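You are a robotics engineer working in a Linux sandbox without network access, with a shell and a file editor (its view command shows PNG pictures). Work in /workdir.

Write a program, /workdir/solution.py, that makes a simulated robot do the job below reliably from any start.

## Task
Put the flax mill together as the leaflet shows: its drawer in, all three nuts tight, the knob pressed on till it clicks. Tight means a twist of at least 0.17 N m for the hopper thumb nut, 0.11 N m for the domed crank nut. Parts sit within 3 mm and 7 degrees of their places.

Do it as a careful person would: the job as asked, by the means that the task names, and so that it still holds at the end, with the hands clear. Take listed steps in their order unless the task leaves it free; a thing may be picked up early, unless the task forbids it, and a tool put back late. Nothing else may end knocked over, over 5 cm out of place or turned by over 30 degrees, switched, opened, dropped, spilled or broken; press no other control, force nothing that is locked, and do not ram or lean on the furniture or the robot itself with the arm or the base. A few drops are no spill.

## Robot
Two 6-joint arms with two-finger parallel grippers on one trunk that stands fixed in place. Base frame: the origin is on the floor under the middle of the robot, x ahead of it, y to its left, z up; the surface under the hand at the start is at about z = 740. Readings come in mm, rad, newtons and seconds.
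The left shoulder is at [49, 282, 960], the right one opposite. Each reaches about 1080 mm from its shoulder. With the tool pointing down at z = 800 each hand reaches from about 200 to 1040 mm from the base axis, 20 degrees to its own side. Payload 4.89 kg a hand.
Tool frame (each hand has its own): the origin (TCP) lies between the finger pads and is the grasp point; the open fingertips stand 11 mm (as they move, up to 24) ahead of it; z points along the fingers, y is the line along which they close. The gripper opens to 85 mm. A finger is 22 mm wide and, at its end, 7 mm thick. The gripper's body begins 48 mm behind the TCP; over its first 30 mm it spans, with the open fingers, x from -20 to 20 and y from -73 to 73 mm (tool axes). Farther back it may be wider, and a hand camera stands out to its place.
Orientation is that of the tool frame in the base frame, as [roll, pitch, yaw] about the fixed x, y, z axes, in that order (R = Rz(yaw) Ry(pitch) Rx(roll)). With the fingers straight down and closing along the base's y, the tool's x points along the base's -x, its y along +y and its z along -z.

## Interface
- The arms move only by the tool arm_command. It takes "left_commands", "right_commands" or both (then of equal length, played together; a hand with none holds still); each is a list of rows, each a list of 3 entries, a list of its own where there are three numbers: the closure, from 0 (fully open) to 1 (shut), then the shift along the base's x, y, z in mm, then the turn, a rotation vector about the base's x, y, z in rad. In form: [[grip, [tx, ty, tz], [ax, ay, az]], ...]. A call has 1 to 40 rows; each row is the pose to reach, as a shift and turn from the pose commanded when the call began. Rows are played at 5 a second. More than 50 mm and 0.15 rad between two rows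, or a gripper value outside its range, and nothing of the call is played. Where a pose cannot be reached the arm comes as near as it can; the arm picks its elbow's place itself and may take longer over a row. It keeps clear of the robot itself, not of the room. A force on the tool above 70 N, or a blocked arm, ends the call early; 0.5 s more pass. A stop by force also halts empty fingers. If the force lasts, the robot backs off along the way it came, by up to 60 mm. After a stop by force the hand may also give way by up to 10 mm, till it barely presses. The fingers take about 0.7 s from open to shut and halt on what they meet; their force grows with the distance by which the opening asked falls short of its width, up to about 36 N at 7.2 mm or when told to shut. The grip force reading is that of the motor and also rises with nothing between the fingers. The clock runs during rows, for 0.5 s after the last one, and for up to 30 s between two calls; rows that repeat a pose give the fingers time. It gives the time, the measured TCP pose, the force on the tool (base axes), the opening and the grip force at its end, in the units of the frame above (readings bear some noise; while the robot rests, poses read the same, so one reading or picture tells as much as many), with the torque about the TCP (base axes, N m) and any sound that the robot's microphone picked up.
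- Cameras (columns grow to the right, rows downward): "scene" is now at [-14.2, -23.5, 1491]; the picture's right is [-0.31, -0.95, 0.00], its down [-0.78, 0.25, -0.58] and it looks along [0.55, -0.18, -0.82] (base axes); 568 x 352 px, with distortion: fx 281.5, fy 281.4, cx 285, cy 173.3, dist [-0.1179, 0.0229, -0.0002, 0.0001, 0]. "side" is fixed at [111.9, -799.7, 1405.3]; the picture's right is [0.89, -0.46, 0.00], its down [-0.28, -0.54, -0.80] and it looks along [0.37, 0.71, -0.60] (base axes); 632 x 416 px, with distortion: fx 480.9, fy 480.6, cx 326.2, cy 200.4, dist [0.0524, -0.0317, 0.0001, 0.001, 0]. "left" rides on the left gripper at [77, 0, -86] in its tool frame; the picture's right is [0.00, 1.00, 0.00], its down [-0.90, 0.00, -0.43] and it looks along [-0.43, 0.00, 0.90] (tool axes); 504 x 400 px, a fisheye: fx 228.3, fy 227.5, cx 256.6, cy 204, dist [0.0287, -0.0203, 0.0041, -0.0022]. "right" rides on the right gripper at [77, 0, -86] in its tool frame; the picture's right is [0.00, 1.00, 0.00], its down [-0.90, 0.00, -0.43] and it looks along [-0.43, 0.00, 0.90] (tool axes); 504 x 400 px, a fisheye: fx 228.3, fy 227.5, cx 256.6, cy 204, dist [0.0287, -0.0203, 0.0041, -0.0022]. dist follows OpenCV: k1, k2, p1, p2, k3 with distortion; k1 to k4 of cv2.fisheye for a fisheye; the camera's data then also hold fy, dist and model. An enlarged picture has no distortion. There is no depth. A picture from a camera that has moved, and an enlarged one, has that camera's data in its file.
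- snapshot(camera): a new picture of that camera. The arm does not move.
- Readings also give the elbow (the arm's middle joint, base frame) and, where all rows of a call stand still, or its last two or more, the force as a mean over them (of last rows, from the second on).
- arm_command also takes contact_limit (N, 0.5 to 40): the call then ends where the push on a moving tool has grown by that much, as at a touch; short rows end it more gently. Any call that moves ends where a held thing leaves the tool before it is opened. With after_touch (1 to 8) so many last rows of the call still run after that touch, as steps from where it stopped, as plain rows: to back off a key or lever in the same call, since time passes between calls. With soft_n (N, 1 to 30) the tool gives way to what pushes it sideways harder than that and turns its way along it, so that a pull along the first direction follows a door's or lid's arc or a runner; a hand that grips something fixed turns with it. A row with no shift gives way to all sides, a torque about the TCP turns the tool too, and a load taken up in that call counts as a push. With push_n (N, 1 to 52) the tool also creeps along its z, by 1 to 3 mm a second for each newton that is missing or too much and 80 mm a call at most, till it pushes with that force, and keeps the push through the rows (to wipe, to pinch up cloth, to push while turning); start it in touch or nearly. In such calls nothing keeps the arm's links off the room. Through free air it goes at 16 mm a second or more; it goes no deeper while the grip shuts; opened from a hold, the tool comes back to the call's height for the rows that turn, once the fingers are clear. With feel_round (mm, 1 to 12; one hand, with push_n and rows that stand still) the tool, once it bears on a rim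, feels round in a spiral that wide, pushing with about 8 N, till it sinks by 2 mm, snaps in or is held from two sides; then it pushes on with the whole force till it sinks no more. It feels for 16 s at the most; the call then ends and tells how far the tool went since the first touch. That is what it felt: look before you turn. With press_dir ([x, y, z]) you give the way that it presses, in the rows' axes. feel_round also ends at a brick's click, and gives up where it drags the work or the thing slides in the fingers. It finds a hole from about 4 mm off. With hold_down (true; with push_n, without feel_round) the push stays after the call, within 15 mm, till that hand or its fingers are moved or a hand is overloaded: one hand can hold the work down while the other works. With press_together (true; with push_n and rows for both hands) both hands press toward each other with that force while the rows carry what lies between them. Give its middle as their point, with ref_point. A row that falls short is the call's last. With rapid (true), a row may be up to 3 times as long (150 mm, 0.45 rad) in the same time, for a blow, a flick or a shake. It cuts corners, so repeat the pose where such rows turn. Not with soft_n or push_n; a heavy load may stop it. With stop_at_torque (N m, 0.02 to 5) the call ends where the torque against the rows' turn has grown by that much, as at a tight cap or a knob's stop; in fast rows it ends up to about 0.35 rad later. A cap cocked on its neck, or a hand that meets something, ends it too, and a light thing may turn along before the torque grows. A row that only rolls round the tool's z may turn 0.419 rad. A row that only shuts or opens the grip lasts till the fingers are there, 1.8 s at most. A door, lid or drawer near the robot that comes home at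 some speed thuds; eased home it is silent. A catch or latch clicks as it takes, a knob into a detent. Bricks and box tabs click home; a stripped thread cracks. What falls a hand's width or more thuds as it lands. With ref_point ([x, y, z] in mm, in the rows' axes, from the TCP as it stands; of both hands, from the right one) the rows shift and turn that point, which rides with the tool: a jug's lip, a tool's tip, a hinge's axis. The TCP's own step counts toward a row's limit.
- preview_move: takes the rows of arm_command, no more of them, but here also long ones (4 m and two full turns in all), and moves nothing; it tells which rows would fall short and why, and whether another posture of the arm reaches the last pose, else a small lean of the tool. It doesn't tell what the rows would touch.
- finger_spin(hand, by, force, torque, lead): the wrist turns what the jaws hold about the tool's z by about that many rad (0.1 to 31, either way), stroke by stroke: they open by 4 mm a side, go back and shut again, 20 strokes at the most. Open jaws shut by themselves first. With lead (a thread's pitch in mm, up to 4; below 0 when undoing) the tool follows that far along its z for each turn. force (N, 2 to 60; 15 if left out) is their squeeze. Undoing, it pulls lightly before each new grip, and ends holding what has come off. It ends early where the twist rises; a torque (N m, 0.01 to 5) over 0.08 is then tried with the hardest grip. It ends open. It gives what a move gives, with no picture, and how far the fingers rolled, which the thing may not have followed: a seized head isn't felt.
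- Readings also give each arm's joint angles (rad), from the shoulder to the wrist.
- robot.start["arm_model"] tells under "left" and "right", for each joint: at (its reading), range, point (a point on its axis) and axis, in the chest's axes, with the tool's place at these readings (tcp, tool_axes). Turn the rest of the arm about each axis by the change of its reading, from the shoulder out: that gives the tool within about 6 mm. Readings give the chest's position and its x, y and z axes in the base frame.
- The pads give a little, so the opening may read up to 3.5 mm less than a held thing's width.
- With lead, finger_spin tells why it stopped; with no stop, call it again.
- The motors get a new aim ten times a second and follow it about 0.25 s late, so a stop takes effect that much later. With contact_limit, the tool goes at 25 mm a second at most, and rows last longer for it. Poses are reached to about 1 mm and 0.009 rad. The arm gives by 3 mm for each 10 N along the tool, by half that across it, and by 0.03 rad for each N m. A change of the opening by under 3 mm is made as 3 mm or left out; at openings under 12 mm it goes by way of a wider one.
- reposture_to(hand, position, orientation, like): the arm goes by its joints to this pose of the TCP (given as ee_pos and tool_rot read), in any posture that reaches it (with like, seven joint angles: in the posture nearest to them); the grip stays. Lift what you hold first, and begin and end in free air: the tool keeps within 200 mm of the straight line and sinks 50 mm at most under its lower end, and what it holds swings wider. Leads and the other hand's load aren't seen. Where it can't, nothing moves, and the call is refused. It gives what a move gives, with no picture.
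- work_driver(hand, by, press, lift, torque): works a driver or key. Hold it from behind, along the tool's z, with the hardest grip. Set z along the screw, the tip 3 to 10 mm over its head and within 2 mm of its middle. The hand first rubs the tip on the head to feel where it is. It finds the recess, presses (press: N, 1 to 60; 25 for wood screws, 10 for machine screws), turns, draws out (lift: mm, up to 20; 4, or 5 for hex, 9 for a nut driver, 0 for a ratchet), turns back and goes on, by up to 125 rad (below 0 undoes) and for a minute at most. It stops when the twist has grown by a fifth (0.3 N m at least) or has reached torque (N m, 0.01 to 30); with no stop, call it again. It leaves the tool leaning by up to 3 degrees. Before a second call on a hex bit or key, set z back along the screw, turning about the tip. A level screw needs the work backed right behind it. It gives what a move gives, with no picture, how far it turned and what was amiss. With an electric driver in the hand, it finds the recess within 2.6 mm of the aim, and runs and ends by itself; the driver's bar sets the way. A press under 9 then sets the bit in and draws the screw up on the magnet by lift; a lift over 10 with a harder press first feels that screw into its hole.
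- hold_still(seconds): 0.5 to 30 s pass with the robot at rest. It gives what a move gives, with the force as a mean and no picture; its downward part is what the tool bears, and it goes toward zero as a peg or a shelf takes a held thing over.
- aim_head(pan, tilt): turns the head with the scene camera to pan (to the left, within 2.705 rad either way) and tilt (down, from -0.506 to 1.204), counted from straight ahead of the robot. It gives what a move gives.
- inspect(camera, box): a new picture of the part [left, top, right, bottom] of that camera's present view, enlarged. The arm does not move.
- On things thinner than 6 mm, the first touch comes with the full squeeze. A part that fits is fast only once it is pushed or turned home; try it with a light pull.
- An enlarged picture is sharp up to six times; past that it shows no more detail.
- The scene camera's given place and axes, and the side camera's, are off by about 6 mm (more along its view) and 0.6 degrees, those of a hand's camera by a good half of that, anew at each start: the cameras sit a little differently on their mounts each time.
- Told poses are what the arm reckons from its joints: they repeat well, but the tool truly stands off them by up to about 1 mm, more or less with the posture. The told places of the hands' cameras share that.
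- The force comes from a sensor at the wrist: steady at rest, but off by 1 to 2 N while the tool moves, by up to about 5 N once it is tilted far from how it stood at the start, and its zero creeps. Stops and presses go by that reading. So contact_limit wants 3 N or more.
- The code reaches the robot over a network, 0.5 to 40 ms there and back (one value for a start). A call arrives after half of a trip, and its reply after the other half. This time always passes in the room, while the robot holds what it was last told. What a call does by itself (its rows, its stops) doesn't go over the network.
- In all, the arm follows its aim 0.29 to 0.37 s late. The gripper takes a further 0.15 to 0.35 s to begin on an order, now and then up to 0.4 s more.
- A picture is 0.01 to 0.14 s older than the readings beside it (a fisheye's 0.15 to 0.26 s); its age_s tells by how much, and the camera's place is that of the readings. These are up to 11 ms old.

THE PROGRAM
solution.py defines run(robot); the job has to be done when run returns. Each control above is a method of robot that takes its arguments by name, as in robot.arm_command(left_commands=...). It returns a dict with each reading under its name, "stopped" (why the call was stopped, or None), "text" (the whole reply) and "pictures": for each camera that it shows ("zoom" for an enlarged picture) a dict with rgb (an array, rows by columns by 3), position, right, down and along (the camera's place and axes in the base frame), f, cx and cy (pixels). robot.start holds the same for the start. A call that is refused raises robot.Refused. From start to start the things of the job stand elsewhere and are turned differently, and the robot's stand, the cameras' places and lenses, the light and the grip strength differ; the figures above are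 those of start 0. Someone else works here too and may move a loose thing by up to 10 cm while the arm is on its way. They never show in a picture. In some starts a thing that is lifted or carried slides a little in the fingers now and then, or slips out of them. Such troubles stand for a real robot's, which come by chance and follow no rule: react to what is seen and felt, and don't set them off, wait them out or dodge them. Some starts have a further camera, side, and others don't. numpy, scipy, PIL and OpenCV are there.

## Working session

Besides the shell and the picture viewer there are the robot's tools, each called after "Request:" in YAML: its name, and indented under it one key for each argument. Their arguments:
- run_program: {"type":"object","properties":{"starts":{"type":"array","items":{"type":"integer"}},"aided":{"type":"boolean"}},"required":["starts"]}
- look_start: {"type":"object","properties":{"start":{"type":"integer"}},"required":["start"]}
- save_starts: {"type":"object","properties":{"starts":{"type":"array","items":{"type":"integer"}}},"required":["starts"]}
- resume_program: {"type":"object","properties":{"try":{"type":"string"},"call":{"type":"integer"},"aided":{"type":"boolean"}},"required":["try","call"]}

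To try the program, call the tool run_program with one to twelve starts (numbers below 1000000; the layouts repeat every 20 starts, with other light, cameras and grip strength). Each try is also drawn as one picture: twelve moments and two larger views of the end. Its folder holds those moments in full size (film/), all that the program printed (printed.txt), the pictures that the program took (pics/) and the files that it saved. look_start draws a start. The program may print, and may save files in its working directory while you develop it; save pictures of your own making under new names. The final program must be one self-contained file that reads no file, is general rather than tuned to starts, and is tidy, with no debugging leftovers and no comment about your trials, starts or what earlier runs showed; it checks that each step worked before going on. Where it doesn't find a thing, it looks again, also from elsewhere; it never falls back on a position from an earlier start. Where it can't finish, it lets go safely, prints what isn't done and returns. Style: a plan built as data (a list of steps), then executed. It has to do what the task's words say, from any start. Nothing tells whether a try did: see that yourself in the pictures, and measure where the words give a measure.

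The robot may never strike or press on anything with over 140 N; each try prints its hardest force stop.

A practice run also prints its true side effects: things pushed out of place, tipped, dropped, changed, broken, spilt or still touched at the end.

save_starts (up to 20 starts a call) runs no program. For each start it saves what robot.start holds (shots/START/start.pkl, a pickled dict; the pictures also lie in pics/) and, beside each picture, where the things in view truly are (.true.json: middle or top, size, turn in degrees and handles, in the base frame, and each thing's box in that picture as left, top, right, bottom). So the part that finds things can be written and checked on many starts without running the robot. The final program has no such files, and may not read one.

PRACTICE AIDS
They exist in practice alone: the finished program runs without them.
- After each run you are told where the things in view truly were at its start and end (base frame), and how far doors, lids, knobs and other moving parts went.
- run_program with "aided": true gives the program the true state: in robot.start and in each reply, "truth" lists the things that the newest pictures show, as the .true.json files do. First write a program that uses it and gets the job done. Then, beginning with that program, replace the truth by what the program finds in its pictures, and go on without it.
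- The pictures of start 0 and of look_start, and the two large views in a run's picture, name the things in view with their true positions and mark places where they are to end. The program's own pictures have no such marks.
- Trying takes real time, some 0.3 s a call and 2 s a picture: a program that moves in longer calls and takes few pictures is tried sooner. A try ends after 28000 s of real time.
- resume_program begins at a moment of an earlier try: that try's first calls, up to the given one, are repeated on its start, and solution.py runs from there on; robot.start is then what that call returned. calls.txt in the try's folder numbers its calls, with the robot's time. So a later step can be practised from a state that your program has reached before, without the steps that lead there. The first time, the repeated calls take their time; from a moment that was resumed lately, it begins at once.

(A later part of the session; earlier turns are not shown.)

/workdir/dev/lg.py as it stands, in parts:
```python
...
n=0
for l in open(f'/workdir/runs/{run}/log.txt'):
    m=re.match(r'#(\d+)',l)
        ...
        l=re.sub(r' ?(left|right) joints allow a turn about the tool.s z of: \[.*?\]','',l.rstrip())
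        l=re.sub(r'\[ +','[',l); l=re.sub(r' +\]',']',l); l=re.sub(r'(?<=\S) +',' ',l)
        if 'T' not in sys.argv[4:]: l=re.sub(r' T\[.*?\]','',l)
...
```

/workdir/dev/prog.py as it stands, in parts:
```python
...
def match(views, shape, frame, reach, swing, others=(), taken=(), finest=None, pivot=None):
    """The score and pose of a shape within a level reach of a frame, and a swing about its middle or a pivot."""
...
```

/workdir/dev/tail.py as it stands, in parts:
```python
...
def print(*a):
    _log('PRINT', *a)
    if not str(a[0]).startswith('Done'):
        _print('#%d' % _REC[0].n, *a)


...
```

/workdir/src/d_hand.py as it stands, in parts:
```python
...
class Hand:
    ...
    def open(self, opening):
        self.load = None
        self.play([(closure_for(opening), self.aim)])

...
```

```bash
cd /workdir; cat > dev/ex.py <<'EOF'
"""ex.py RUN from to : only results of looks and troubles"""
import sys,re
run=sys.argv[1]; a=int(sys.argv[2]); b=int(sys.argv[3]); n=0
for l in open(f'/workdir/runs/{run}/log.txt'):
    m=re.match(r'#(\d+)',l)
    if m: n=int(m.group(1))
    if a<=n<=b and (l.startswith(('PRINT','   = examine','   = pick','   = sight ','   = is_seated')) or 'grab>open' in l or len(sys.argv)>4 and l.startswith('        '+sys.argv[4])):
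        l=re.sub(r'np.float64\((.*?)\)',r'\1',l.rstrip()); l=re.sub(r' F\[.*','',l); l=re.sub(r'\[ +','[',l); l=re.sub(r'(?<=\S) +',' ',l); l=re.sub(r'^#.*grab>open','grab',l)
        print(n,l.strip()[:170])
EOF
python3 dev/ex.py 029_start3 135 235 thumb; echo; python3 dev/ex.py 029_start3 690 745 bush;  echo; python3 dev/ex.py 029_start3 1150 1210 crank
```

```text
140 = sight True thumb nut [679.7 -177. 740. ] y-0.0 t0.0 ERR [0.7 1. 0. ] y0.0 tt0
143 = sight True thumb nut [680. -177.1 740. ] y-0.0 t0.0 ERR [1. 0.9 0. ] y0.0 tt0
145 grab R1 [680.6 -177.2 769.2] y-0 o22.8
146 = pick True score 0.50 thumb nut [680.1 -176.7 740. ] y-0.3 t0.0 ERR [1.1 0.3 0. ] y0.0 tt1 HOLD [1.6 0.2 22.2]
152 PRINT DROPPED thumb nut
174 thumb nut [665.5 -124.7 740. ] y-0.0 t0.0 ERR [-0.5 0.3 0. ] y0.0 tt180
174 thumb nut [623.4 -257.7 740. ] y-0.0 t0.0 ERR [0.4 0.3 0. ] y0.0 tt0
179 = examine [0.33, 0.33, 0.21, 0.19, 0.49, 0.49] thumb nut [666.7 -124.8 754.3] y180.0 t180.0 ERR [0.7 0.2 14.3] y0.0 tt180
184 grab R1 [665.7 -124.2 768.1] y157 o22.4
194 = examine [0.34, 0.34, 0.19, 0.22, 0.49, 0.49] thumb nut [679.7 -197. 754.3] y-0.0 t180.0 ERR [0.7 1. 14.3] y0.0 tt180
198 grab R1 [680.1 -197.2 766.7] y-22 o22.8
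207 = examine [0.36, 0.36, 0.2, 0.2, 0.53, 0.53] thumb nut [680.9 -191.5 754.3] y0.0 t180.0 ERR [0.9 0.5 14.3] y0.0 tt180
211 grab R1 [681. -191.4 766.9] y157 o22.8
221 = examine [0.35, 0.35, 0.16, 0.23, 0.48, 0.48] thumb nut [699.8 -224.4 754.3] y0.0 t180.0 ERR [0.8 0.6 14.3] y0.0 tt180
225 grab R1 [699.5 -224.4 766.9] y68 o22.8
234 = examine [0.35, 0.35, 0.17, 0.21, 0.49, 0.48] thumb nut [699.7 -224.1 754.3] y-0.0 t180.0 ERR [0.7 0.9 14.3] y0.0 tt180

708 bush [509.5 -279.4 740. ] y-0.0 t0.0 ERR [-0.5 6.6 6. ] y0.0 tt70
713 PRINT drop bush: the bush is not where it was.
735 bush [510.8 -296.6 751.2] y97.3 t90.0 ERR [0.8 -10.6 17.2] y0.0 tt70
740 PRINT drop bush: the bush is not where it was.

1152 PRINT DROPPED crank
1174 crank [375.8 -420.8 740. ] y26.2 t0.0 ERR [-1.1 -4.2 1. ] y-1.8 tt40
1179 PRINT drop crank: the crank is not where it was.
1201 crank [376.3 -419.9 740. ] y26.2 t0.0 ERR [-0.6 -3.3 1. ] y-1.8 tt40
1206 PRINT drop crank: the crank is not where it was.
```

```bash
cd /workdir && ls && wc -l src/*.py dev/*.py && cat src/a_geometry.py src/b_parts.py
```

```text
dev
pics
runs
shots
solution.py
src
src_v4
src_v5
src_v6_before
start0
tools_show.py
   243 src/a_geometry.py
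   216 src/b_parts.py
   310 src/c_vision.py
   172 src/d_hand.py
   477 src/e_bench.py
   560 src/f_job.py
    67 dev/b2.py
    47 dev/base.py
    17 dev/build.py
     8 dev/e.py
    24 dev/e1.py
    17 dev/e10.py
    20 dev/e11.py
    24 dev/e12.py
    23 dev/e13.py
    20 dev/e14.py
    17 dev/e15.py
    51 dev/e2.py
    31 dev/e3.py
    20 dev/e4.py
    18 dev/e5.py
    13 dev/e6.py
    19 dev/e7.py
    11 dev/e8.py
    19 dev/e9.py
     7 dev/ed.py
     9 dev/ex.py
    21 dev/fin.py
    22 dev/g1.py
     6 dev/g2.py
    39 dev/g3.py
    25 dev/g4.py
    22 dev/g5.py
    13 dev/l1.py
    12 dev/l2.py
     9 dev/l3.py
    28 dev/layouts.py
    13 dev/lg.py
    15 dev/m1.py
    31 dev/m2.py
    17 dev/m3.py
    22 dev/m4.py
    13 dev/m5.py
    20 dev/m6.py
    20 dev/m7.py
    34 dev/m8.py
    16 dev/m9.py
   103 dev/meas.py
    12 dev/mem.py
    11 dev/mont.py
    31 dev/off.py
    13 dev/p1.py
    10 dev/p2.py
    25 dev/p3.py
     9 dev/p4.py
    48 dev/pm.py
  1960 dev/prog.py
    33 dev/rec.py
    24 dev/s1.py
     7 dev/s2.py
     8 dev/s3.py
    13 dev/s4.py
    16 dev/s5.py
    11 dev/s6.py
    38 dev/s7.py
   144 dev/shapes.py
    11 dev/sheet.py
    22 dev/t1.py
    20 dev/t2.py
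    27 dev/t3.py
    13 dev/t4.py
    21 dev/t5.py
   210 dev/tail.py
     6 dev/v1.py
    15 dev/v2.py
     9 dev/v3.py
    13 dev/v4.py
     6 dev/v5.py
    55 dev/x_drop.py
     7 dev/x_fast.py
    38 dev/x_lev.py
     7 dev/x_prev.py
    28 dev/x_show.py
  5882 total
"""Puts the flax mill together as its leaflet shows.

Every part has a model made of simple solids. The models are matched to the edges in the hand
cameras' pictures, and they also tell what a hand would touch. Lengths are in mm, angles in rad.
"""
from contextlib import suppress
from copy import copy
from dataclasses import dataclass
from functools import lru_cache, partial
from itertools import islice, product, takewhile

import cv2
import numpy as np
from numpy import pi
from numpy.linalg import inv, norm
from scipy.optimize import linear_sum_assignment
from scipy.spatial.transform import Rotation

TABLE = 740.0


# ---------------------------------------------------------------- poses

def pose(xyz=(0, 0, 0), yaw=0.0, rot=None):
    """A 4 x 4 pose from a place and either a turn about z or a rotation matrix."""
    out = np.eye(4)
    c, s = np.cos(yaw), np.sin(yaw)
    out[:3, :3] = [[c, -s, 0], [s, c, 0], [0, 0, 1]] if rot is None else rot
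    out[:3, 3] = xyz
    return out


def shift(x=0.0, y=0.0, z=0.0):
    return pose([x, y, z])


def turn(x=0.0, y=0.0, z=0.0):
    return pose(rot=Rotation.from_rotvec([x, y, z]).as_matrix())


def apply(frame, points):
    return np.asarray(points, float) @ frame[:3, :3].T + frame[:3, 3]


def carried(frame, rows):
    """Rows of a point and some directions, moved by a pose."""
    rows = rows @ frame[:3, :3].T
    rows[:, 0] += frame[:3, 3]
    return rows


def unit(v):
    return v / (norm(v, axis=-1, keepdims=True) + 1e-12)


def wrap(angle, period=2 * pi):
    return (angle + period / 2) % period - period / 2


def yaw_of(frame):
    return np.arctan2(-frame[0, 1], frame[1, 1])


def tilt_of(frame):
    return np.arccos(np.clip(frame[2, 2], -1, 1))


def turn_about(frame, angle, point=(0, 0, 0)):
    """A pose turned about the upright through one of its own points."""
    centre = shift(*apply(frame, point))
    return centre @ turn(z=angle) @ inv(centre) @ frame


def apart(a, b):
    """How far two poses lie from each other, seen from above."""
    return norm(a[:2, 3] - b[:2, 3])


DOWN = turn(y=pi)


# ---------------------------------------------------------------- solids

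class Solid:
    """A piece of a shape. A hollow one is cut out of the pieces before it in its group.
    Trust is how well its edges mark its place in a picture: rounded ones do so poorly."""

    def __init__(self, colour, frame, hollow, trust):
        self.colour, self.frame, self.back = colour, frame, inv(frame)
        self.hollow, self.trust, self.group = hollow, trust, 0

    def placed(self, frame, group):
        other = copy(self)
        other.frame, other.back, other.group = frame @ self.frame, inv(frame @ self.frame), group
        return other

    def outline(self, eye):
        return np.zeros((0, 2, 3))


class Lathe(Solid):
    """A solid of revolution, given by its (radius, height) corners from the bottom up.

    A corner with a third entry is smooth: it shows only where it is the outline."""

    def __init__(self, colour, corners, frame=np.eye(4), hollow=False, trust=1.0):
        super().__init__(colour, frame, hollow, trust)
        self.r, self.z = np.array([c[:2] for c in corners], float).T
        self.sharp = [len(c) == 2 for c in corners]

    def gap(self, points):
        x, y, z = np.moveaxis(apply(self.back, points), -1, 0)
        ends = np.maximum(self.z[0] - z, z - self.z[-1])
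        return np.maximum(np.hypot(x, y) - np.interp(z, self.z, self.r), ends)

    def edges(self):
        """Rows of point, tangent and the normals of the two faces there, and which are sharp."""
        dr, dz = np.diff(np.r_[0, self.r, 0]), np.diff(np.r_[self.z[0], self.z, self.z[-1]])
        rows, sharp = [], []
        for k, (r, z) in enumerate(zip(self.r, self.z)):
            a = np.linspace(0, 2 * pi, 4 * int(3.5 + r * 0.6), endpoint=False) + 0.03
            c, s, one = np.cos(a), np.sin(a), np.ones(len(a))
            faces = [np.c_[dz[j] * c, dz[j] * s, -dr[j] * one] for j in (k, k + 1)]
            rows.append(np.stack([np.c_[r * c, r * s, z * one], np.c_[-s, c, 0 * one]] + faces, 1))
            sharp += [self.sharp[k]] * len(a)
        return np.vstack(rows), np.array(sharp)

    def outline(self, eye):
        """Rows of point and tangent where the sides turn away from an eye."""
        e = apply(self.back, eye)
        away, bearing = max(np.hypot(e[0], e[1]), 1e-6), np.arctan2(e[1], e[0])
        rows = [super().outline(eye)]
        for r0, z0, dr, dz in zip(self.r, self.z, np.diff(self.r), np.diff(self.z)):
            c = (dz * r0 - dr * (z0 - e[2])) / (max(dz, 1e-6) * away)
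            if abs(c) < 1 and dz > 1.5 and not self.hollow:
                n = int(np.hypot(dr, dz) * away / norm(e) / 1.5) + 1
                t = (np.arange(n)[:, None] + 0.5) / n
                for a in (bearing + np.arccos(c), bearing - np.arccos(c)):
                    side = np.array([dr * np.cos(a), dr * np.sin(a), dz])
                    foot = np.array([r0 * np.cos(a), r0 * np.sin(a), z0])
                    rows.append(np.stack([foot + t * side, 0 * t + unit(side)], 1))
        return np.vstack(rows)


class Block(Solid):
    """A box, given by its spans along x, y and z."""

    def __init__(self, colour, x, y, z, frame=np.eye(4), hollow=False, trust=1.0):
        super().__init__(colour, frame, hollow, trust)
        self.low, self.high = np.array([x, y, z], float).T

    def gap(self, points):
        p = apply(self.back, points)
        out = np.maximum(self.low - p, p - self.high)
        return np.maximum(np.maximum(out[..., 0], out[..., 1]), out[..., 2])

    def edges(self):
        rows, size, axis = [], self.high - self.low, np.eye(3)
        for k, a, b in product(range(3), (0, 1), (0, 1)):
            n = int(np.sqrt(size[k] * 5)) + 1
            t = np.outer((np.arange(n) + 1) / (n + 1), axis[k]) + a * axis[k - 1] + b * axis[k - 2]
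            directions = axis[k], axis[k - 1] * (a - 0.5), axis[k - 2] * (b - 0.5)
            rows.append(np.stack([self.low + t * size] + [0 * t + d for d in directions], 1))
        rows = np.vstack(rows)
        return rows, np.ones(len(rows), bool)


class Shape:
    """Solids added to, or hollowed out of, each other. It looks the same after a turn by period."""

    def __init__(self, *solids, period=0.0):
        self.solids, self.period = solids, period
        edges = [s.edges() for s in solids]
        rows = np.vstack([carried(s.frame, e[0]) for s, e in zip(solids, edges)])
        sharp = np.concatenate([e[1] for e in edges])
        owner = np.repeat(np.arange(len(solids)), [len(e[1]) for e in edges])
        u = unit(np.cross(rows[:, 1], [0.31, 0.47, 0.83]))
        a = np.arange(16)[:, None, None] * pi / 8
        filled = self.contains(rows[:, 0] + 0.15 * (np.cos(a) * u + np.sin(a) * np.cross(rows[:, 1], u))).sum(0)
        real = (filled > 0) & (filled < 16) & (~sharp | (abs(filled - 8) > 1))
        self.rows, self.sharp, self.owner = rows[real], sharp[real], owner[real]
        self.trust = np.array([s.trust for s in solids])
        self.points = self.rows[:, 0]
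        self.low, self.high = self.points.min(0), self.points.max(0)
        self.middle = (self.low + self.high) / 2
        self.radius = norm((self.points - self.middle)[:, :2], axis=1).max()

    def contains(self, points):
        inside = {s.group: False for s in self.solids}
        for s in self.solids:
            within = s.gap(points) <= 0
            inside[s.group] = inside[s.group] & ~within if s.hollow else inside[s.group] | within
        return np.any(list(inside.values()), axis=0)

    def near(self, points, margin):
        """Which points lie within a margin of the box round the shape."""
        return np.all((points > self.low - margin) & (points < self.high + margin), axis=-1)

    def gap(self, points, enough):
        """How near the points come to the shape, its hollows filled; at most enough."""
        points = points[self.near(points, enough)]
        return min(s.gap(points).min(initial=enough) for s in self.solids if not s.hollow)

    def edges(self, eye):
        """Rows of point and tangent of what would be an edge to an eye, and each row's solid."""
        facing = np.einsum('nk,nfk->nf', eye - self.points, self.rows[:, 2:]) > 0
        shown = (self.sharp | (facing[:, 0] != facing[:, 1])) & (self.trust[self.owner] > 0)
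        outlines = [carried(s.frame, s.outline(eye)) for s in self.solids]
        owner = np.repeat(np.arange(len(outlines)), [len(o) for o in outlines])
        return np.vstack([self.rows[shown, :2]] + outlines), np.r_[self.owner[shown], owner]


def joined(bodies, period=2 * pi):
    """One shape out of (shape, pose) pairs."""
    return Shape(*[s.placed(frame, k) for k, (shape, frame) in enumerate(bodies) for s in shape.solids], period=period)


RAY = np.r_[0.9, 1.6, 2.5:12:1.5, 12:40:2.5, 40:260:4]


def visible(points, eye, bodies):
    """Which of the points an eye sees past the (shape, pose) pairs."""
    seen = np.ones(len(points), bool)
    for shape, frame in bodies:
        back = inv(frame)
        local = apply(back, points[seen])
        probes = local[:, None] + RAY[:, None] * unit(apply(back, eye) - local)[:, None]
        hit = shape.near(probes, 1.0)
        if hit.any():
            hit[hit] = shape.contains(probes[hit])
            seen[seen] = ~hit.any(1)
    return seen


def clearance(movers, bodies, enough=15.0):
    """The least gap between two lists of (shape, pose) pairs; at most enough."""
    least = enough
    for (a, frame_a), (b, frame_b) in product(movers, bodies):
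        size = (norm(a.high - a.low) + norm(b.high - b.low)) / 2
        if norm(apply(frame_a, a.middle) - apply(frame_b, b.middle)) < size + least:
            least = b.gap(apply(inv(frame_b) @ frame_a, a.points), least)
            least = a.gap(apply(inv(frame_a) @ frame_b, b.points), least)
    return least


# ---------------------------------------------------------------- the things on the table

def bore(colour, radius, chamfer, top):
    """A hole right through a part, with a chamfer at both ends."""
    wide = radius + chamfer
    return Lathe(colour, [(wide, -1, 0), (wide, 0.02), (radius, chamfer), (radius, top - chamfer), (wide, top),
                          (wide, top + 1, 0)], hollow=True)


def socket(colour, radius, depth):
    """A blind hole in a part's underside."""
    return Lathe(colour, [(radius, -1, 0), (radius, 0.32), (radius, depth, 0)], hollow=True)


def stud(x):
    return Lathe('steel', [(2.9, 79, 0), (2.9, 98, 0), (2, 99)], shift(x))


STUDS = (-66, 66)
CRANK_ARM = 72.0
BODY = (Block('wood', (-82, 82), (-52, 52), (0, 77.5), trust=0.1),
        Block('wood', (-79.5, 79.5), (-49.5, 49.5), (70, 80), trust=0),
        Lathe('wood', [(22.6, 68, 0), (22.6, 78.9, 0), (23.7, 80), (23.7, 81, 0)], hollow=True),
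        Block('wood', (-6.05, 6.05), (-28.3, 28.3), (68, 80), hollow=True),
        *[Lathe('wood', [(3.33, 60, 0), (3.33, 68)], shift(x, y), True) for x, y in product((-9.45, 9.45), repeat=2)],
        Lathe('steel', [(4, 67, 0), (4, 75.6, 0), (2.63, 77)]),
        *map(stud, STUDS))

RING_WALL = (Lathe('steel', [(20.9, 0.3), (21.9, 1, 0), (21.9, 21, 0), (20.9, 22)]),
             Lathe('steel', [(15, -1, 0), (15, 0.32), (18.3, 22), (18.3, 23, 0)], hollow=True))
RING_LUGS = [Block('steel', (-4.5, 4.5), (20, 27.3), (0.5, 11.2), turn(z=yaw)) for yaw in (0, pi)]

SHAPES = {
    'leaflet': Shape(
        Block('paper', (0, 2), (-210, 210), (0, 305), turn(y=0.514)),
        Block('paper', (-2, 0), (-210, 210), (0, 269), shift(193) @ turn(y=-0.16)), period=2 * pi),
    'body': Shape(*BODY, period=pi),
    'drawer': Shape(
        Block('wood', (-28, 28), (0, 92), (0.3, 36)),
        Block('wood', (-23.9, 23.9), (4.4, 87), (4, 36), hollow=True),
        Block('brown', (-33.7, 33.7), (-9, 0), (0.3, 42.5), trust=0.2),
        Lathe('brass', [(4.5, 8, 0), (4.5, 18, 0), (8.8, 18.01), (8.8, 25.6), (6, 28, 0)],
              shift(z=21) @ turn(x=pi / 2)), period=2 * pi),
    'hopper': Shape(
        Lathe('green', [(29, 0.3, 0), (29, 51, 0), (28, 52, 0)]),
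        Block('green', (-78, 78), (-12.8, 12.8), (0.3, 5.1)),
        Lathe('green', [(22.8, -1, 0), (22.8, 0.32), (22.8, 10, 0), (26.5, 16, 0), (26.5, 52), (26.5, 53, 0)], hollow=True),
        Block('green', (-2, 2), (-27, 27), (44, 50.8)),
        Lathe('green', [(11.5, 40, 0), (11.5, 51.3), (10.8, 52, 0)]),
        Lathe('green', [(7.4, 39, 0), (7.4, 51.2), (8.2, 52), (8.2, 53, 0)], hollow=True),
        *[Lathe('green', [(3.75, -1, 0), (3.75, 5.1)], shift(x), True) for x in STUDS], period=pi),
    'cover': Shape(Lathe('wood', [(27.8, 0), (29, 1.2), (29, 7.8), (27.8, 9)]), bore('wood', 11.6, 1.25, 9)),
    'crank': Shape(
        Lathe('green', [(11.5, 0.3, 0), (11.5, 8.5, 0)]),
        Lathe('green', [(9.7, 0.3, 0), (9.7, 8.5, 0)], shift(CRANK_ARM)),
        Block('green', (0, CRANK_ARM), (-7.3, 0), (0.3, 8.5), turn(z=0.02)),
        Block('green', (0, CRANK_ARM), (0, 7.3), (0.3, 8.5), turn(z=-0.02)),
        Block('green', (-3.83, 3.83), (-3.83, 3.83), (0, 8.5), hollow=True),
        Lathe('steel', [(3.45, 7.5, 0), (3.45, 24, 0), (2.4, 25)], shift(CRANK_ARM)), period=2 * pi),
    'ring': Shape(*RING_WALL, *RING_LUGS, period=pi),
    'spindle': Shape(
        Lathe('steel', [(13.9, 0.3), (13.9, 2, 0), (7.75, 22, 0), (5, 22.01, 0), (5, 84)]),
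        socket('steel', 4.8, 10),
        Block('steel', (-3.3, 3.3), (-3.3, 3.3), (81, 93)),
        Lathe('steel', [(3, 92, 0), (3, 103, 0), (2.05, 104)]), period=pi / 2),
    'knob': Shape(
        Lathe('brown', [(9.9, 0.3), (9.9, 3.8, 0), (7.7, 7.9, 0), (10.5, 13, 0), (13.8, 17.2, 0),
                        (13.8, 26, 0), (11.1, 30.7, 0), (5.5, 32.6, 0)]),
        socket('brown', 4.8, 16)),
    'collar': Shape(Lathe('steel', [(12.7, 0), (12.9, 1, 0), (12.9, 10, 0), (12.7, 11)]), bore('steel', 5.42, 0.84, 11)),
    'thumb nut': Shape(
        Lathe('brass', [(6.2, 0), (7, 0.8), (7, 5), (11, 5.01), (11, 13, 0), (10.65, 14)]),
        bore('brass', 3.3, 0.8, 14)),
    'bush': Shape(
        Lathe('brass', [(6.75, 0), (6.75, 9.6), (10.9, 9.61), (10.9, 20.24), (10.14, 21)]),
        bore('brass', 5.32, 0.8, 21)),
    'domed nut': Shape(
        Lathe('brass', [(7.3, 0.3), (7.3, 3), (11.5, 3.01), (11.6, 4, 0), (11.6, 12.6, 0), (8, 16.5, 0), (3, 18, 0)]),
        socket('brass', 3.3, 10)),
}
SLOT = Shape(Block('wood', (-29.2, 29.2), (-52.3, -52), (12, 50)))
LANE = Shape(Block('', (-36, 36), (-177, -53), (10, 60)),
             Block('', (-52, 52), (-148, -60), (20, 60)),
             Block('', (-72, 72), (-156, -60), (58, 140)))
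BRASS = ('thumb nut', 'bush', 'domed nut')


def fingertip(opening):
    """How far the fingertips stand ahead of the TCP."""
    return np.sqrt(57.15 ** 2 - (opening / 2 - 5.5) ** 2) - 32.75


@lru_cache(None)
def fingers(opening):
    """The fingers in the tool frame, at an opening in whole mm."""
    y, z = opening / 2, fingertip(opening)
    spans = [((-11, 11), (y, y + 7.5), (z - 14, z)),
             ((-12, 12), (y, y + 15), (z - 38, z - 14)),
             ((-19, 19), (y + 2, y + 33), (z - 62, z - 36)),
             ((-20, 20), (20, max(67, y + 33)), (-85, z - 62))]
    return Shape(*[Block('', *span, side) for span in spans for side in (turn(), turn(z=pi))])


WRIST = Shape(Block('', (-20, 20), (-45, 45), (-100, -48)),
              Block('', (-54, 66), (-38, 38), (-170, -100)),
              Block('', (66, 101), (-22, 22), (-115, -80)),
              Lathe('', [(60, -330), (60, -170)]))
LENS = shift(77, 0, -86) @ turn(z=pi / 2) @ turn(x=-0.445)


@dataclass(frozen=True)
class Grip:
    """How a part is held from above: the fingertips' height on it, its width there, the ways in
    which the fingers may close (0 is along its y) and the point between them."""
    tips: float
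    width: float
    yaws: tuple = tuple(np.arange(24) * pi / 12)
    at: tuple = (0, 0)

    def tools(self):
        return [pose([*self.at, self.tips + fingertip(self.width)], yaw) @ DOWN for yaw in self.yaws]


GRIPS = {
    'body': Grip(70, 32.3, (0, pi), (0, 35.9)),
    'drawer': Grip(10, 56, (-pi / 2, pi / 2), (0, 14)),
    'ring': Grip(13.5, 42.3),
    'spindle': Grip(85.5, 6.6, tuple(np.arange(4) * pi / 2)),
    'hopper': Grip(34, 56, (0, pi)),
    'thumb nut': Grip(4.5, 22.4),
    'bush': Grip(11.5, 22),
    'cover': Grip(1.8, 57.7),
    'collar': Grip(2, 26.2),
    'crank': Grip(1.5, 13.6, (0, pi), (26, 0)),
    'domed nut': Grip(3, 23.6),
    'knob': Grip(14, 27.6),
}

# Where a part can be held however it lies: a point, the width there and the lines to close along.
ALONG_X, ALONG_Y, ALONG_Z = [np.array([axis, -axis]) for axis in np.eye(3)]
AROUND = np.array([turn(z=k * pi / 8)[:3, 1] for k in range(16)])
PINCHES = {
    'drawer': [((0, 40, 20), 56, ALONG_X), ((0, 16, 18), 56, ALONG_X),
               ((24, 45, 18), 36, ALONG_Z), ((-24, 45, 18), 36, ALONG_Z)],
    'ring': [((0, 0, 13), 43.8, AROUND)],
    'spindle': [((0, 0, 38), 10, AROUND), ((0, 0, 76), 10, AROUND)],
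    'hopper': [((0, 0, 30), 58, AROUND)],
    'thumb nut': [((0, 0, 9.5), 22.4, AROUND)],
    'bush': [((0, 0, 15), 22, AROUND)],
    'cover': [((0, 0, 4.5), 58, AROUND)],
    'collar': [((0, 0, 5.5), 26.2, AROUND)],
    'crank': [((36, 0, 4.5), 13, ALONG_Y), ((CRANK_ARM, 0, 21), 6.9, ALONG_X)],
    'domed nut': [((0, 0, 8), 23.6, AROUND)],
    'knob': [((0, 0, 21.5), 27.6, AROUND)],
}

# The turns, about x and y, in which a fallen part may come to rest.
ON_SIDE, ON_HEAD = (0, pi / 2), (0, pi)
TUMBLES = {
    'drawer': [(0, 1.57), (0, -1.57), (-pi / 2, 0), (pi - 0.07, 0)],
    'spindle': [(0, 1.68)],
    'hopper': [(pi / 2, 0), ON_HEAD],
    'cover': [],
    'collar': [ON_SIDE],
    'crank': [(pi / 2, 0), (-pi / 2, 0), (0, pi - 0.2)],
}


@lru_cache(None)
def postures(kind):
    """The ways in which a part may lie, upright first: the shape so laid, and the part's pose in it."""
    shape = SHAPES[kind]
    ways = [(shape, np.eye(4))]
    for tumble in TUMBLES.get(kind, (ON_SIDE, ON_HEAD)):
        laid = turn(*tumble) @ shift(*-shape.middle)
        laid = shift(z=0.3 - apply(laid, shape.points)[:, 2].min()) @ laid
        ways.append((joined([(shape, laid)], shape.period if tumble == ON_HEAD else 2 * pi), laid))
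    return ways


@dataclass(eq=False)
class Thing:
    """A part or the leaflet. Its frame is None while it is not found; a fallen one may lie any way up."""
    kind: str
    frame: np.ndarray = None
    fitted: bool = False
    fallen: bool = False

    @property
    def shape(self):
        return SHAPES[self.kind]

    @property
    def middle(self):
        return apply(self.frame, self.shape.middle)

    @property
    def top(self):
        return apply(self.frame, self.shape.points)[:, 2].max()

    @property
    def upright(self):
        return tilt_of(self.frame) < 0.1

    @property
    def postures(self):
        return postures(self.kind) if self.fallen else [(self.shape, np.eye(4))]

    def settle(self):
        """Notes that the thing has come to rest on the table."""
        if self.upright:
            self.frame = pose(self.frame[:3, 3], yaw_of(self.frame))
        foot = apply(self.frame, self.shape.points)[:, 2].min() - self.shape.low[2] * self.upright
        self.frame = shift(z=TABLE - foot) @ self.frame
```

```bash
cd /workdir && cat src/d_hand.py
```

```text
# ---------------------------------------------------------------- a hand

class Trouble(Exception):
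    """Something went wrong that another attempt may mend."""


def rotation_between(start, end):
    return Rotation.from_matrix(end[:3, :3] @ start[:3, :3].T).as_rotvec()


def between(start, end, share):
    rot = turn(*share * rotation_between(start, end)) @ start
    return pose(start[:3, 3] + share * (end - start)[:3, 3], rot=rot[:3, :3])


def closure_for(opening):
    return 1 - np.clip(opening, 0, 85) / 85


def gripper(tool, opening):
    """The (shape, pose) pairs of the fingers and the wrist."""
    return [(fingers(round(opening)), tool), (WRIST, tool)]


def lowest(bodies):
    return min(apply(frame, shape.points)[:, 2].min() for shape, frame in bodies)


def wrist_point(tool):
    return apply(tool, [0, 0, -242])


class Hand:
    """One arm. Its tool is the pose that it reads, its aim the pose that it was last told.

    Its load's pose is kept in the tool's frame as the hold, and in the camera's as pictured."""

    ROW_SHIFT, ROW_TURN, ROW_ROLL, ROWS = 48.0, 0.145, 0.41, 40
    WRIST_RANGE, WRIST_OFFSET = 2.95, 134.0
    NEAREST, NEAREST_TO_OTHER, REACH = 268.0, 340.0, 860.0
    GIVE = 0.1  # mm for each newton, where the hand yields to a push from the side

    def __init__(self, robot, side):
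        self.robot, self.side, self.sign = robot, side, 1 if side == 'left' else -1
        self.base = np.array(robot.start['arm_model'][side]['point'][0][:2], float)
        self.lens = robot.start['pictures'][side]
        self.camera = Camera()
        self.load, self.hold, self.load_width, self.closure = None, None, 0.0, 0.0
        self.pictured, self.pictured_score, self.heard = None, 0.0, ''
        self.read(robot.start)
        self.aim = self.tool

    def read(self, reply):
        def reading(name):
            return np.array(reply[f'{self.side}_{name}'], float)

        self.tool = pose(reading('ee_pos'), rot=Rotation.from_euler('xyz', reading('tool_rot')).as_matrix())
        self.opening, self.force, self.torque = float(reading('opening')), reading('ft_force'), reading('torque')
        self.stopped = reply['stopped']
        self.heard += str(reply.get('heard') or '')

    def strain(self, place):
        """How awkward it is to have the wrist over a place; over REACH if too far, or too near a shoulder."""
        own, other = norm(place[:2] - self.base), norm(place[:2] - self.base * [1, -1])
        return max(own, self.REACH + 6 * max(self.NEAREST - own, self.NEAREST_TO_OTHER - other))

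    def heading(self, tool):
        """The bearing of the plane in which the arm stands for a pose."""
        x, y = wrist_point(tool)[:2] - self.base
        return np.arctan2(y, x) + self.sign * np.arcsin(min(self.WRIST_OFFSET / np.hypot(x, y), 1))

    def wrist(self, tool):
        """How far the last joint stands from the middle of its range, anticlockwise from above."""
        x, y, _ = np.cross(turn(z=self.heading(tool))[:3, 1], tool[:3, 2]) @ tool[:3, :3]
        return np.arctan2(y, x)

    def can_turn_to(self, tool):
        return abs(self.wrist(tool)) < self.WRIST_RANGE

    def can_work_at(self, tool):
        return self.can_turn_to(tool) and self.strain(wrist_point(tool)) <= self.REACH

    def bodies(self, tool):
        """The (shape, pose) pairs of the hand at a pose, and of its load."""
        return gripper(tool, self.opening) + ([(self.load.shape, tool @ self.hold)] if self.load else [])

    def lifted(self, tool, height):
        """A pose raised, if need be, till all of the hand and its load is over a height."""
        return shift(z=max(0, height - lowest(self.bodies(tool)))) @ tool

    def way(self, start, end):
        """Poses a row apart along a straight line, the wrist turning within its range."""
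        swing = self.wrist(end) - self.wrist(start) + wrap(self.heading(end) - self.heading(start))
        swing += wrap(yaw_of(end) - yaw_of(start) - swing)
        unswung = turn_about(end, -swing)
        angle = abs(swing) + norm(rotation_between(start, unswung))
        n = int(max(norm((end - start)[:3, 3]) / self.ROW_SHIFT, angle / self.ROW_TURN)) + 1
        return [turn_about(between(start, unswung, share), share * swing) for share in np.arange(1, n + 1) / n]

    def commands(self, rows):
        """Rows as the robot takes them, their turns running on past a half turn without a jump."""
        commands, last = [], np.zeros(3)
        for closure, tool in rows:
            short = rotation_between(self.aim, tool)
            last = min(short, short - 2 * pi * unit(short), key=lambda v: norm(v - last))
            commands.append([float(closure), (tool - self.aim)[:3, 3].tolist(), last.tolist()])
        return {f'{self.side}_commands': commands}

    def reaches(self, *poses):
        """Whether the arm could go through the poses; it does not move."""
        ways = [self.way(start, end) for start, end in zip([self.aim, *poses], poses)]
        rows = [(self.closure, tool) for way in ways for tool in way[::-4][::-1]]
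        return 'short' not in self.robot.preview_move(**self.commands(rows))['text']

    def play(self, rows, **options):
        """Plays (closure, pose) rows until they end or are stopped; tells whether they were stopped."""
        for k in range(0, len(rows), self.ROWS):
            batch = rows[k:k + self.ROWS]
            self.read(self.robot.arm_command(**self.commands(batch), **options))
            self.closure, goal = batch[-1]
            if self.stopped or 'push_n' in options:
                self.aim = self.tool
                break
            in_touch = norm(self.force) > 5
            astray = norm((goal - self.tool)[:3, 3]) > 4 + 0.3 * norm(self.force)
            self.aim = between(goal, self.tool, 1 if astray else 0 if in_touch else 0.3)
        if self.load:
            self.load.frame = self.tool @ self.hold
        return bool(self.stopped)

    def is_at(self, tool):
        return norm((tool - self.tool)[:3, 3]) < 4 and norm(rotation_between(self.tool, tool)) < 0.05

    def move(self, *poses, opening=None, rest=0, **options):
        """Goes through the poses; tells whether a limit among the options stopped the hand."""
        path = []
        for start, end in zip([self.aim, *poses], poses):
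            path += path[-1:] * 2 + self.way(start, end)
        closure = self.closure if opening is None else closure_for(opening)
        stopped = self.play([(closure, tool) for tool in path + path[-1:] * rest], **options)
        if not (options or stopped or self.is_at(poses[-1])):
            stopped = self.play([(closure, tool) for tool in self.way(self.aim, poses[-1])])
        if self.load and self.opening < self.load_width - 3:
            lost, self.load = self.load, None
            lost.frame, lost.fitted, lost.fallen = None, False, True
            raise Trouble(f'the {lost.kind} has left the fingers')
        if not options and (stopped or not self.is_at(poses[-1])):
            raise Trouble(f'the {self.side} hand did not get there: {self.stopped or "out of reach"}')
        return stopped

    def rise(self, height, **options):
        return self.move(shift(z=height) @ self.aim, **options)

    def open(self, opening):
        self.load = None
        self.play([(closure_for(opening), self.aim)])

    def pictures(self, boxes, with_load=True):
        shots = [self.robot.inspect(camera=self.side, box=[int(b) for b in box])['pictures']['zoom'] for box in boxes]
        hiders = self.bodies(self.tool)
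        return View(self.camera, shots, hiders[:1] + hiders[2:] * with_load)

    def look(self, centre, radius, with_load=True):
        """An enlarged view of what lies within a radius of a point."""
        x, y, z = apply(inv(self.tool @ LENS @ self.camera.mount), centre)
        f, size = self.lens['f'], np.array(self.lens['rgb'].shape[1::-1])
        half = np.clip(f * np.arctan(radius / norm([x, y, z])), 42, 150)
        pixel = f * np.arctan2(np.hypot(x, y), z) * unit(np.array([x, y])) + [self.lens['cx'], self.lens['cy']]
        pixel = np.clip(pixel, half, size - half)
        return self.pictures([np.r_[pixel - half, pixel + half]], with_load)
```

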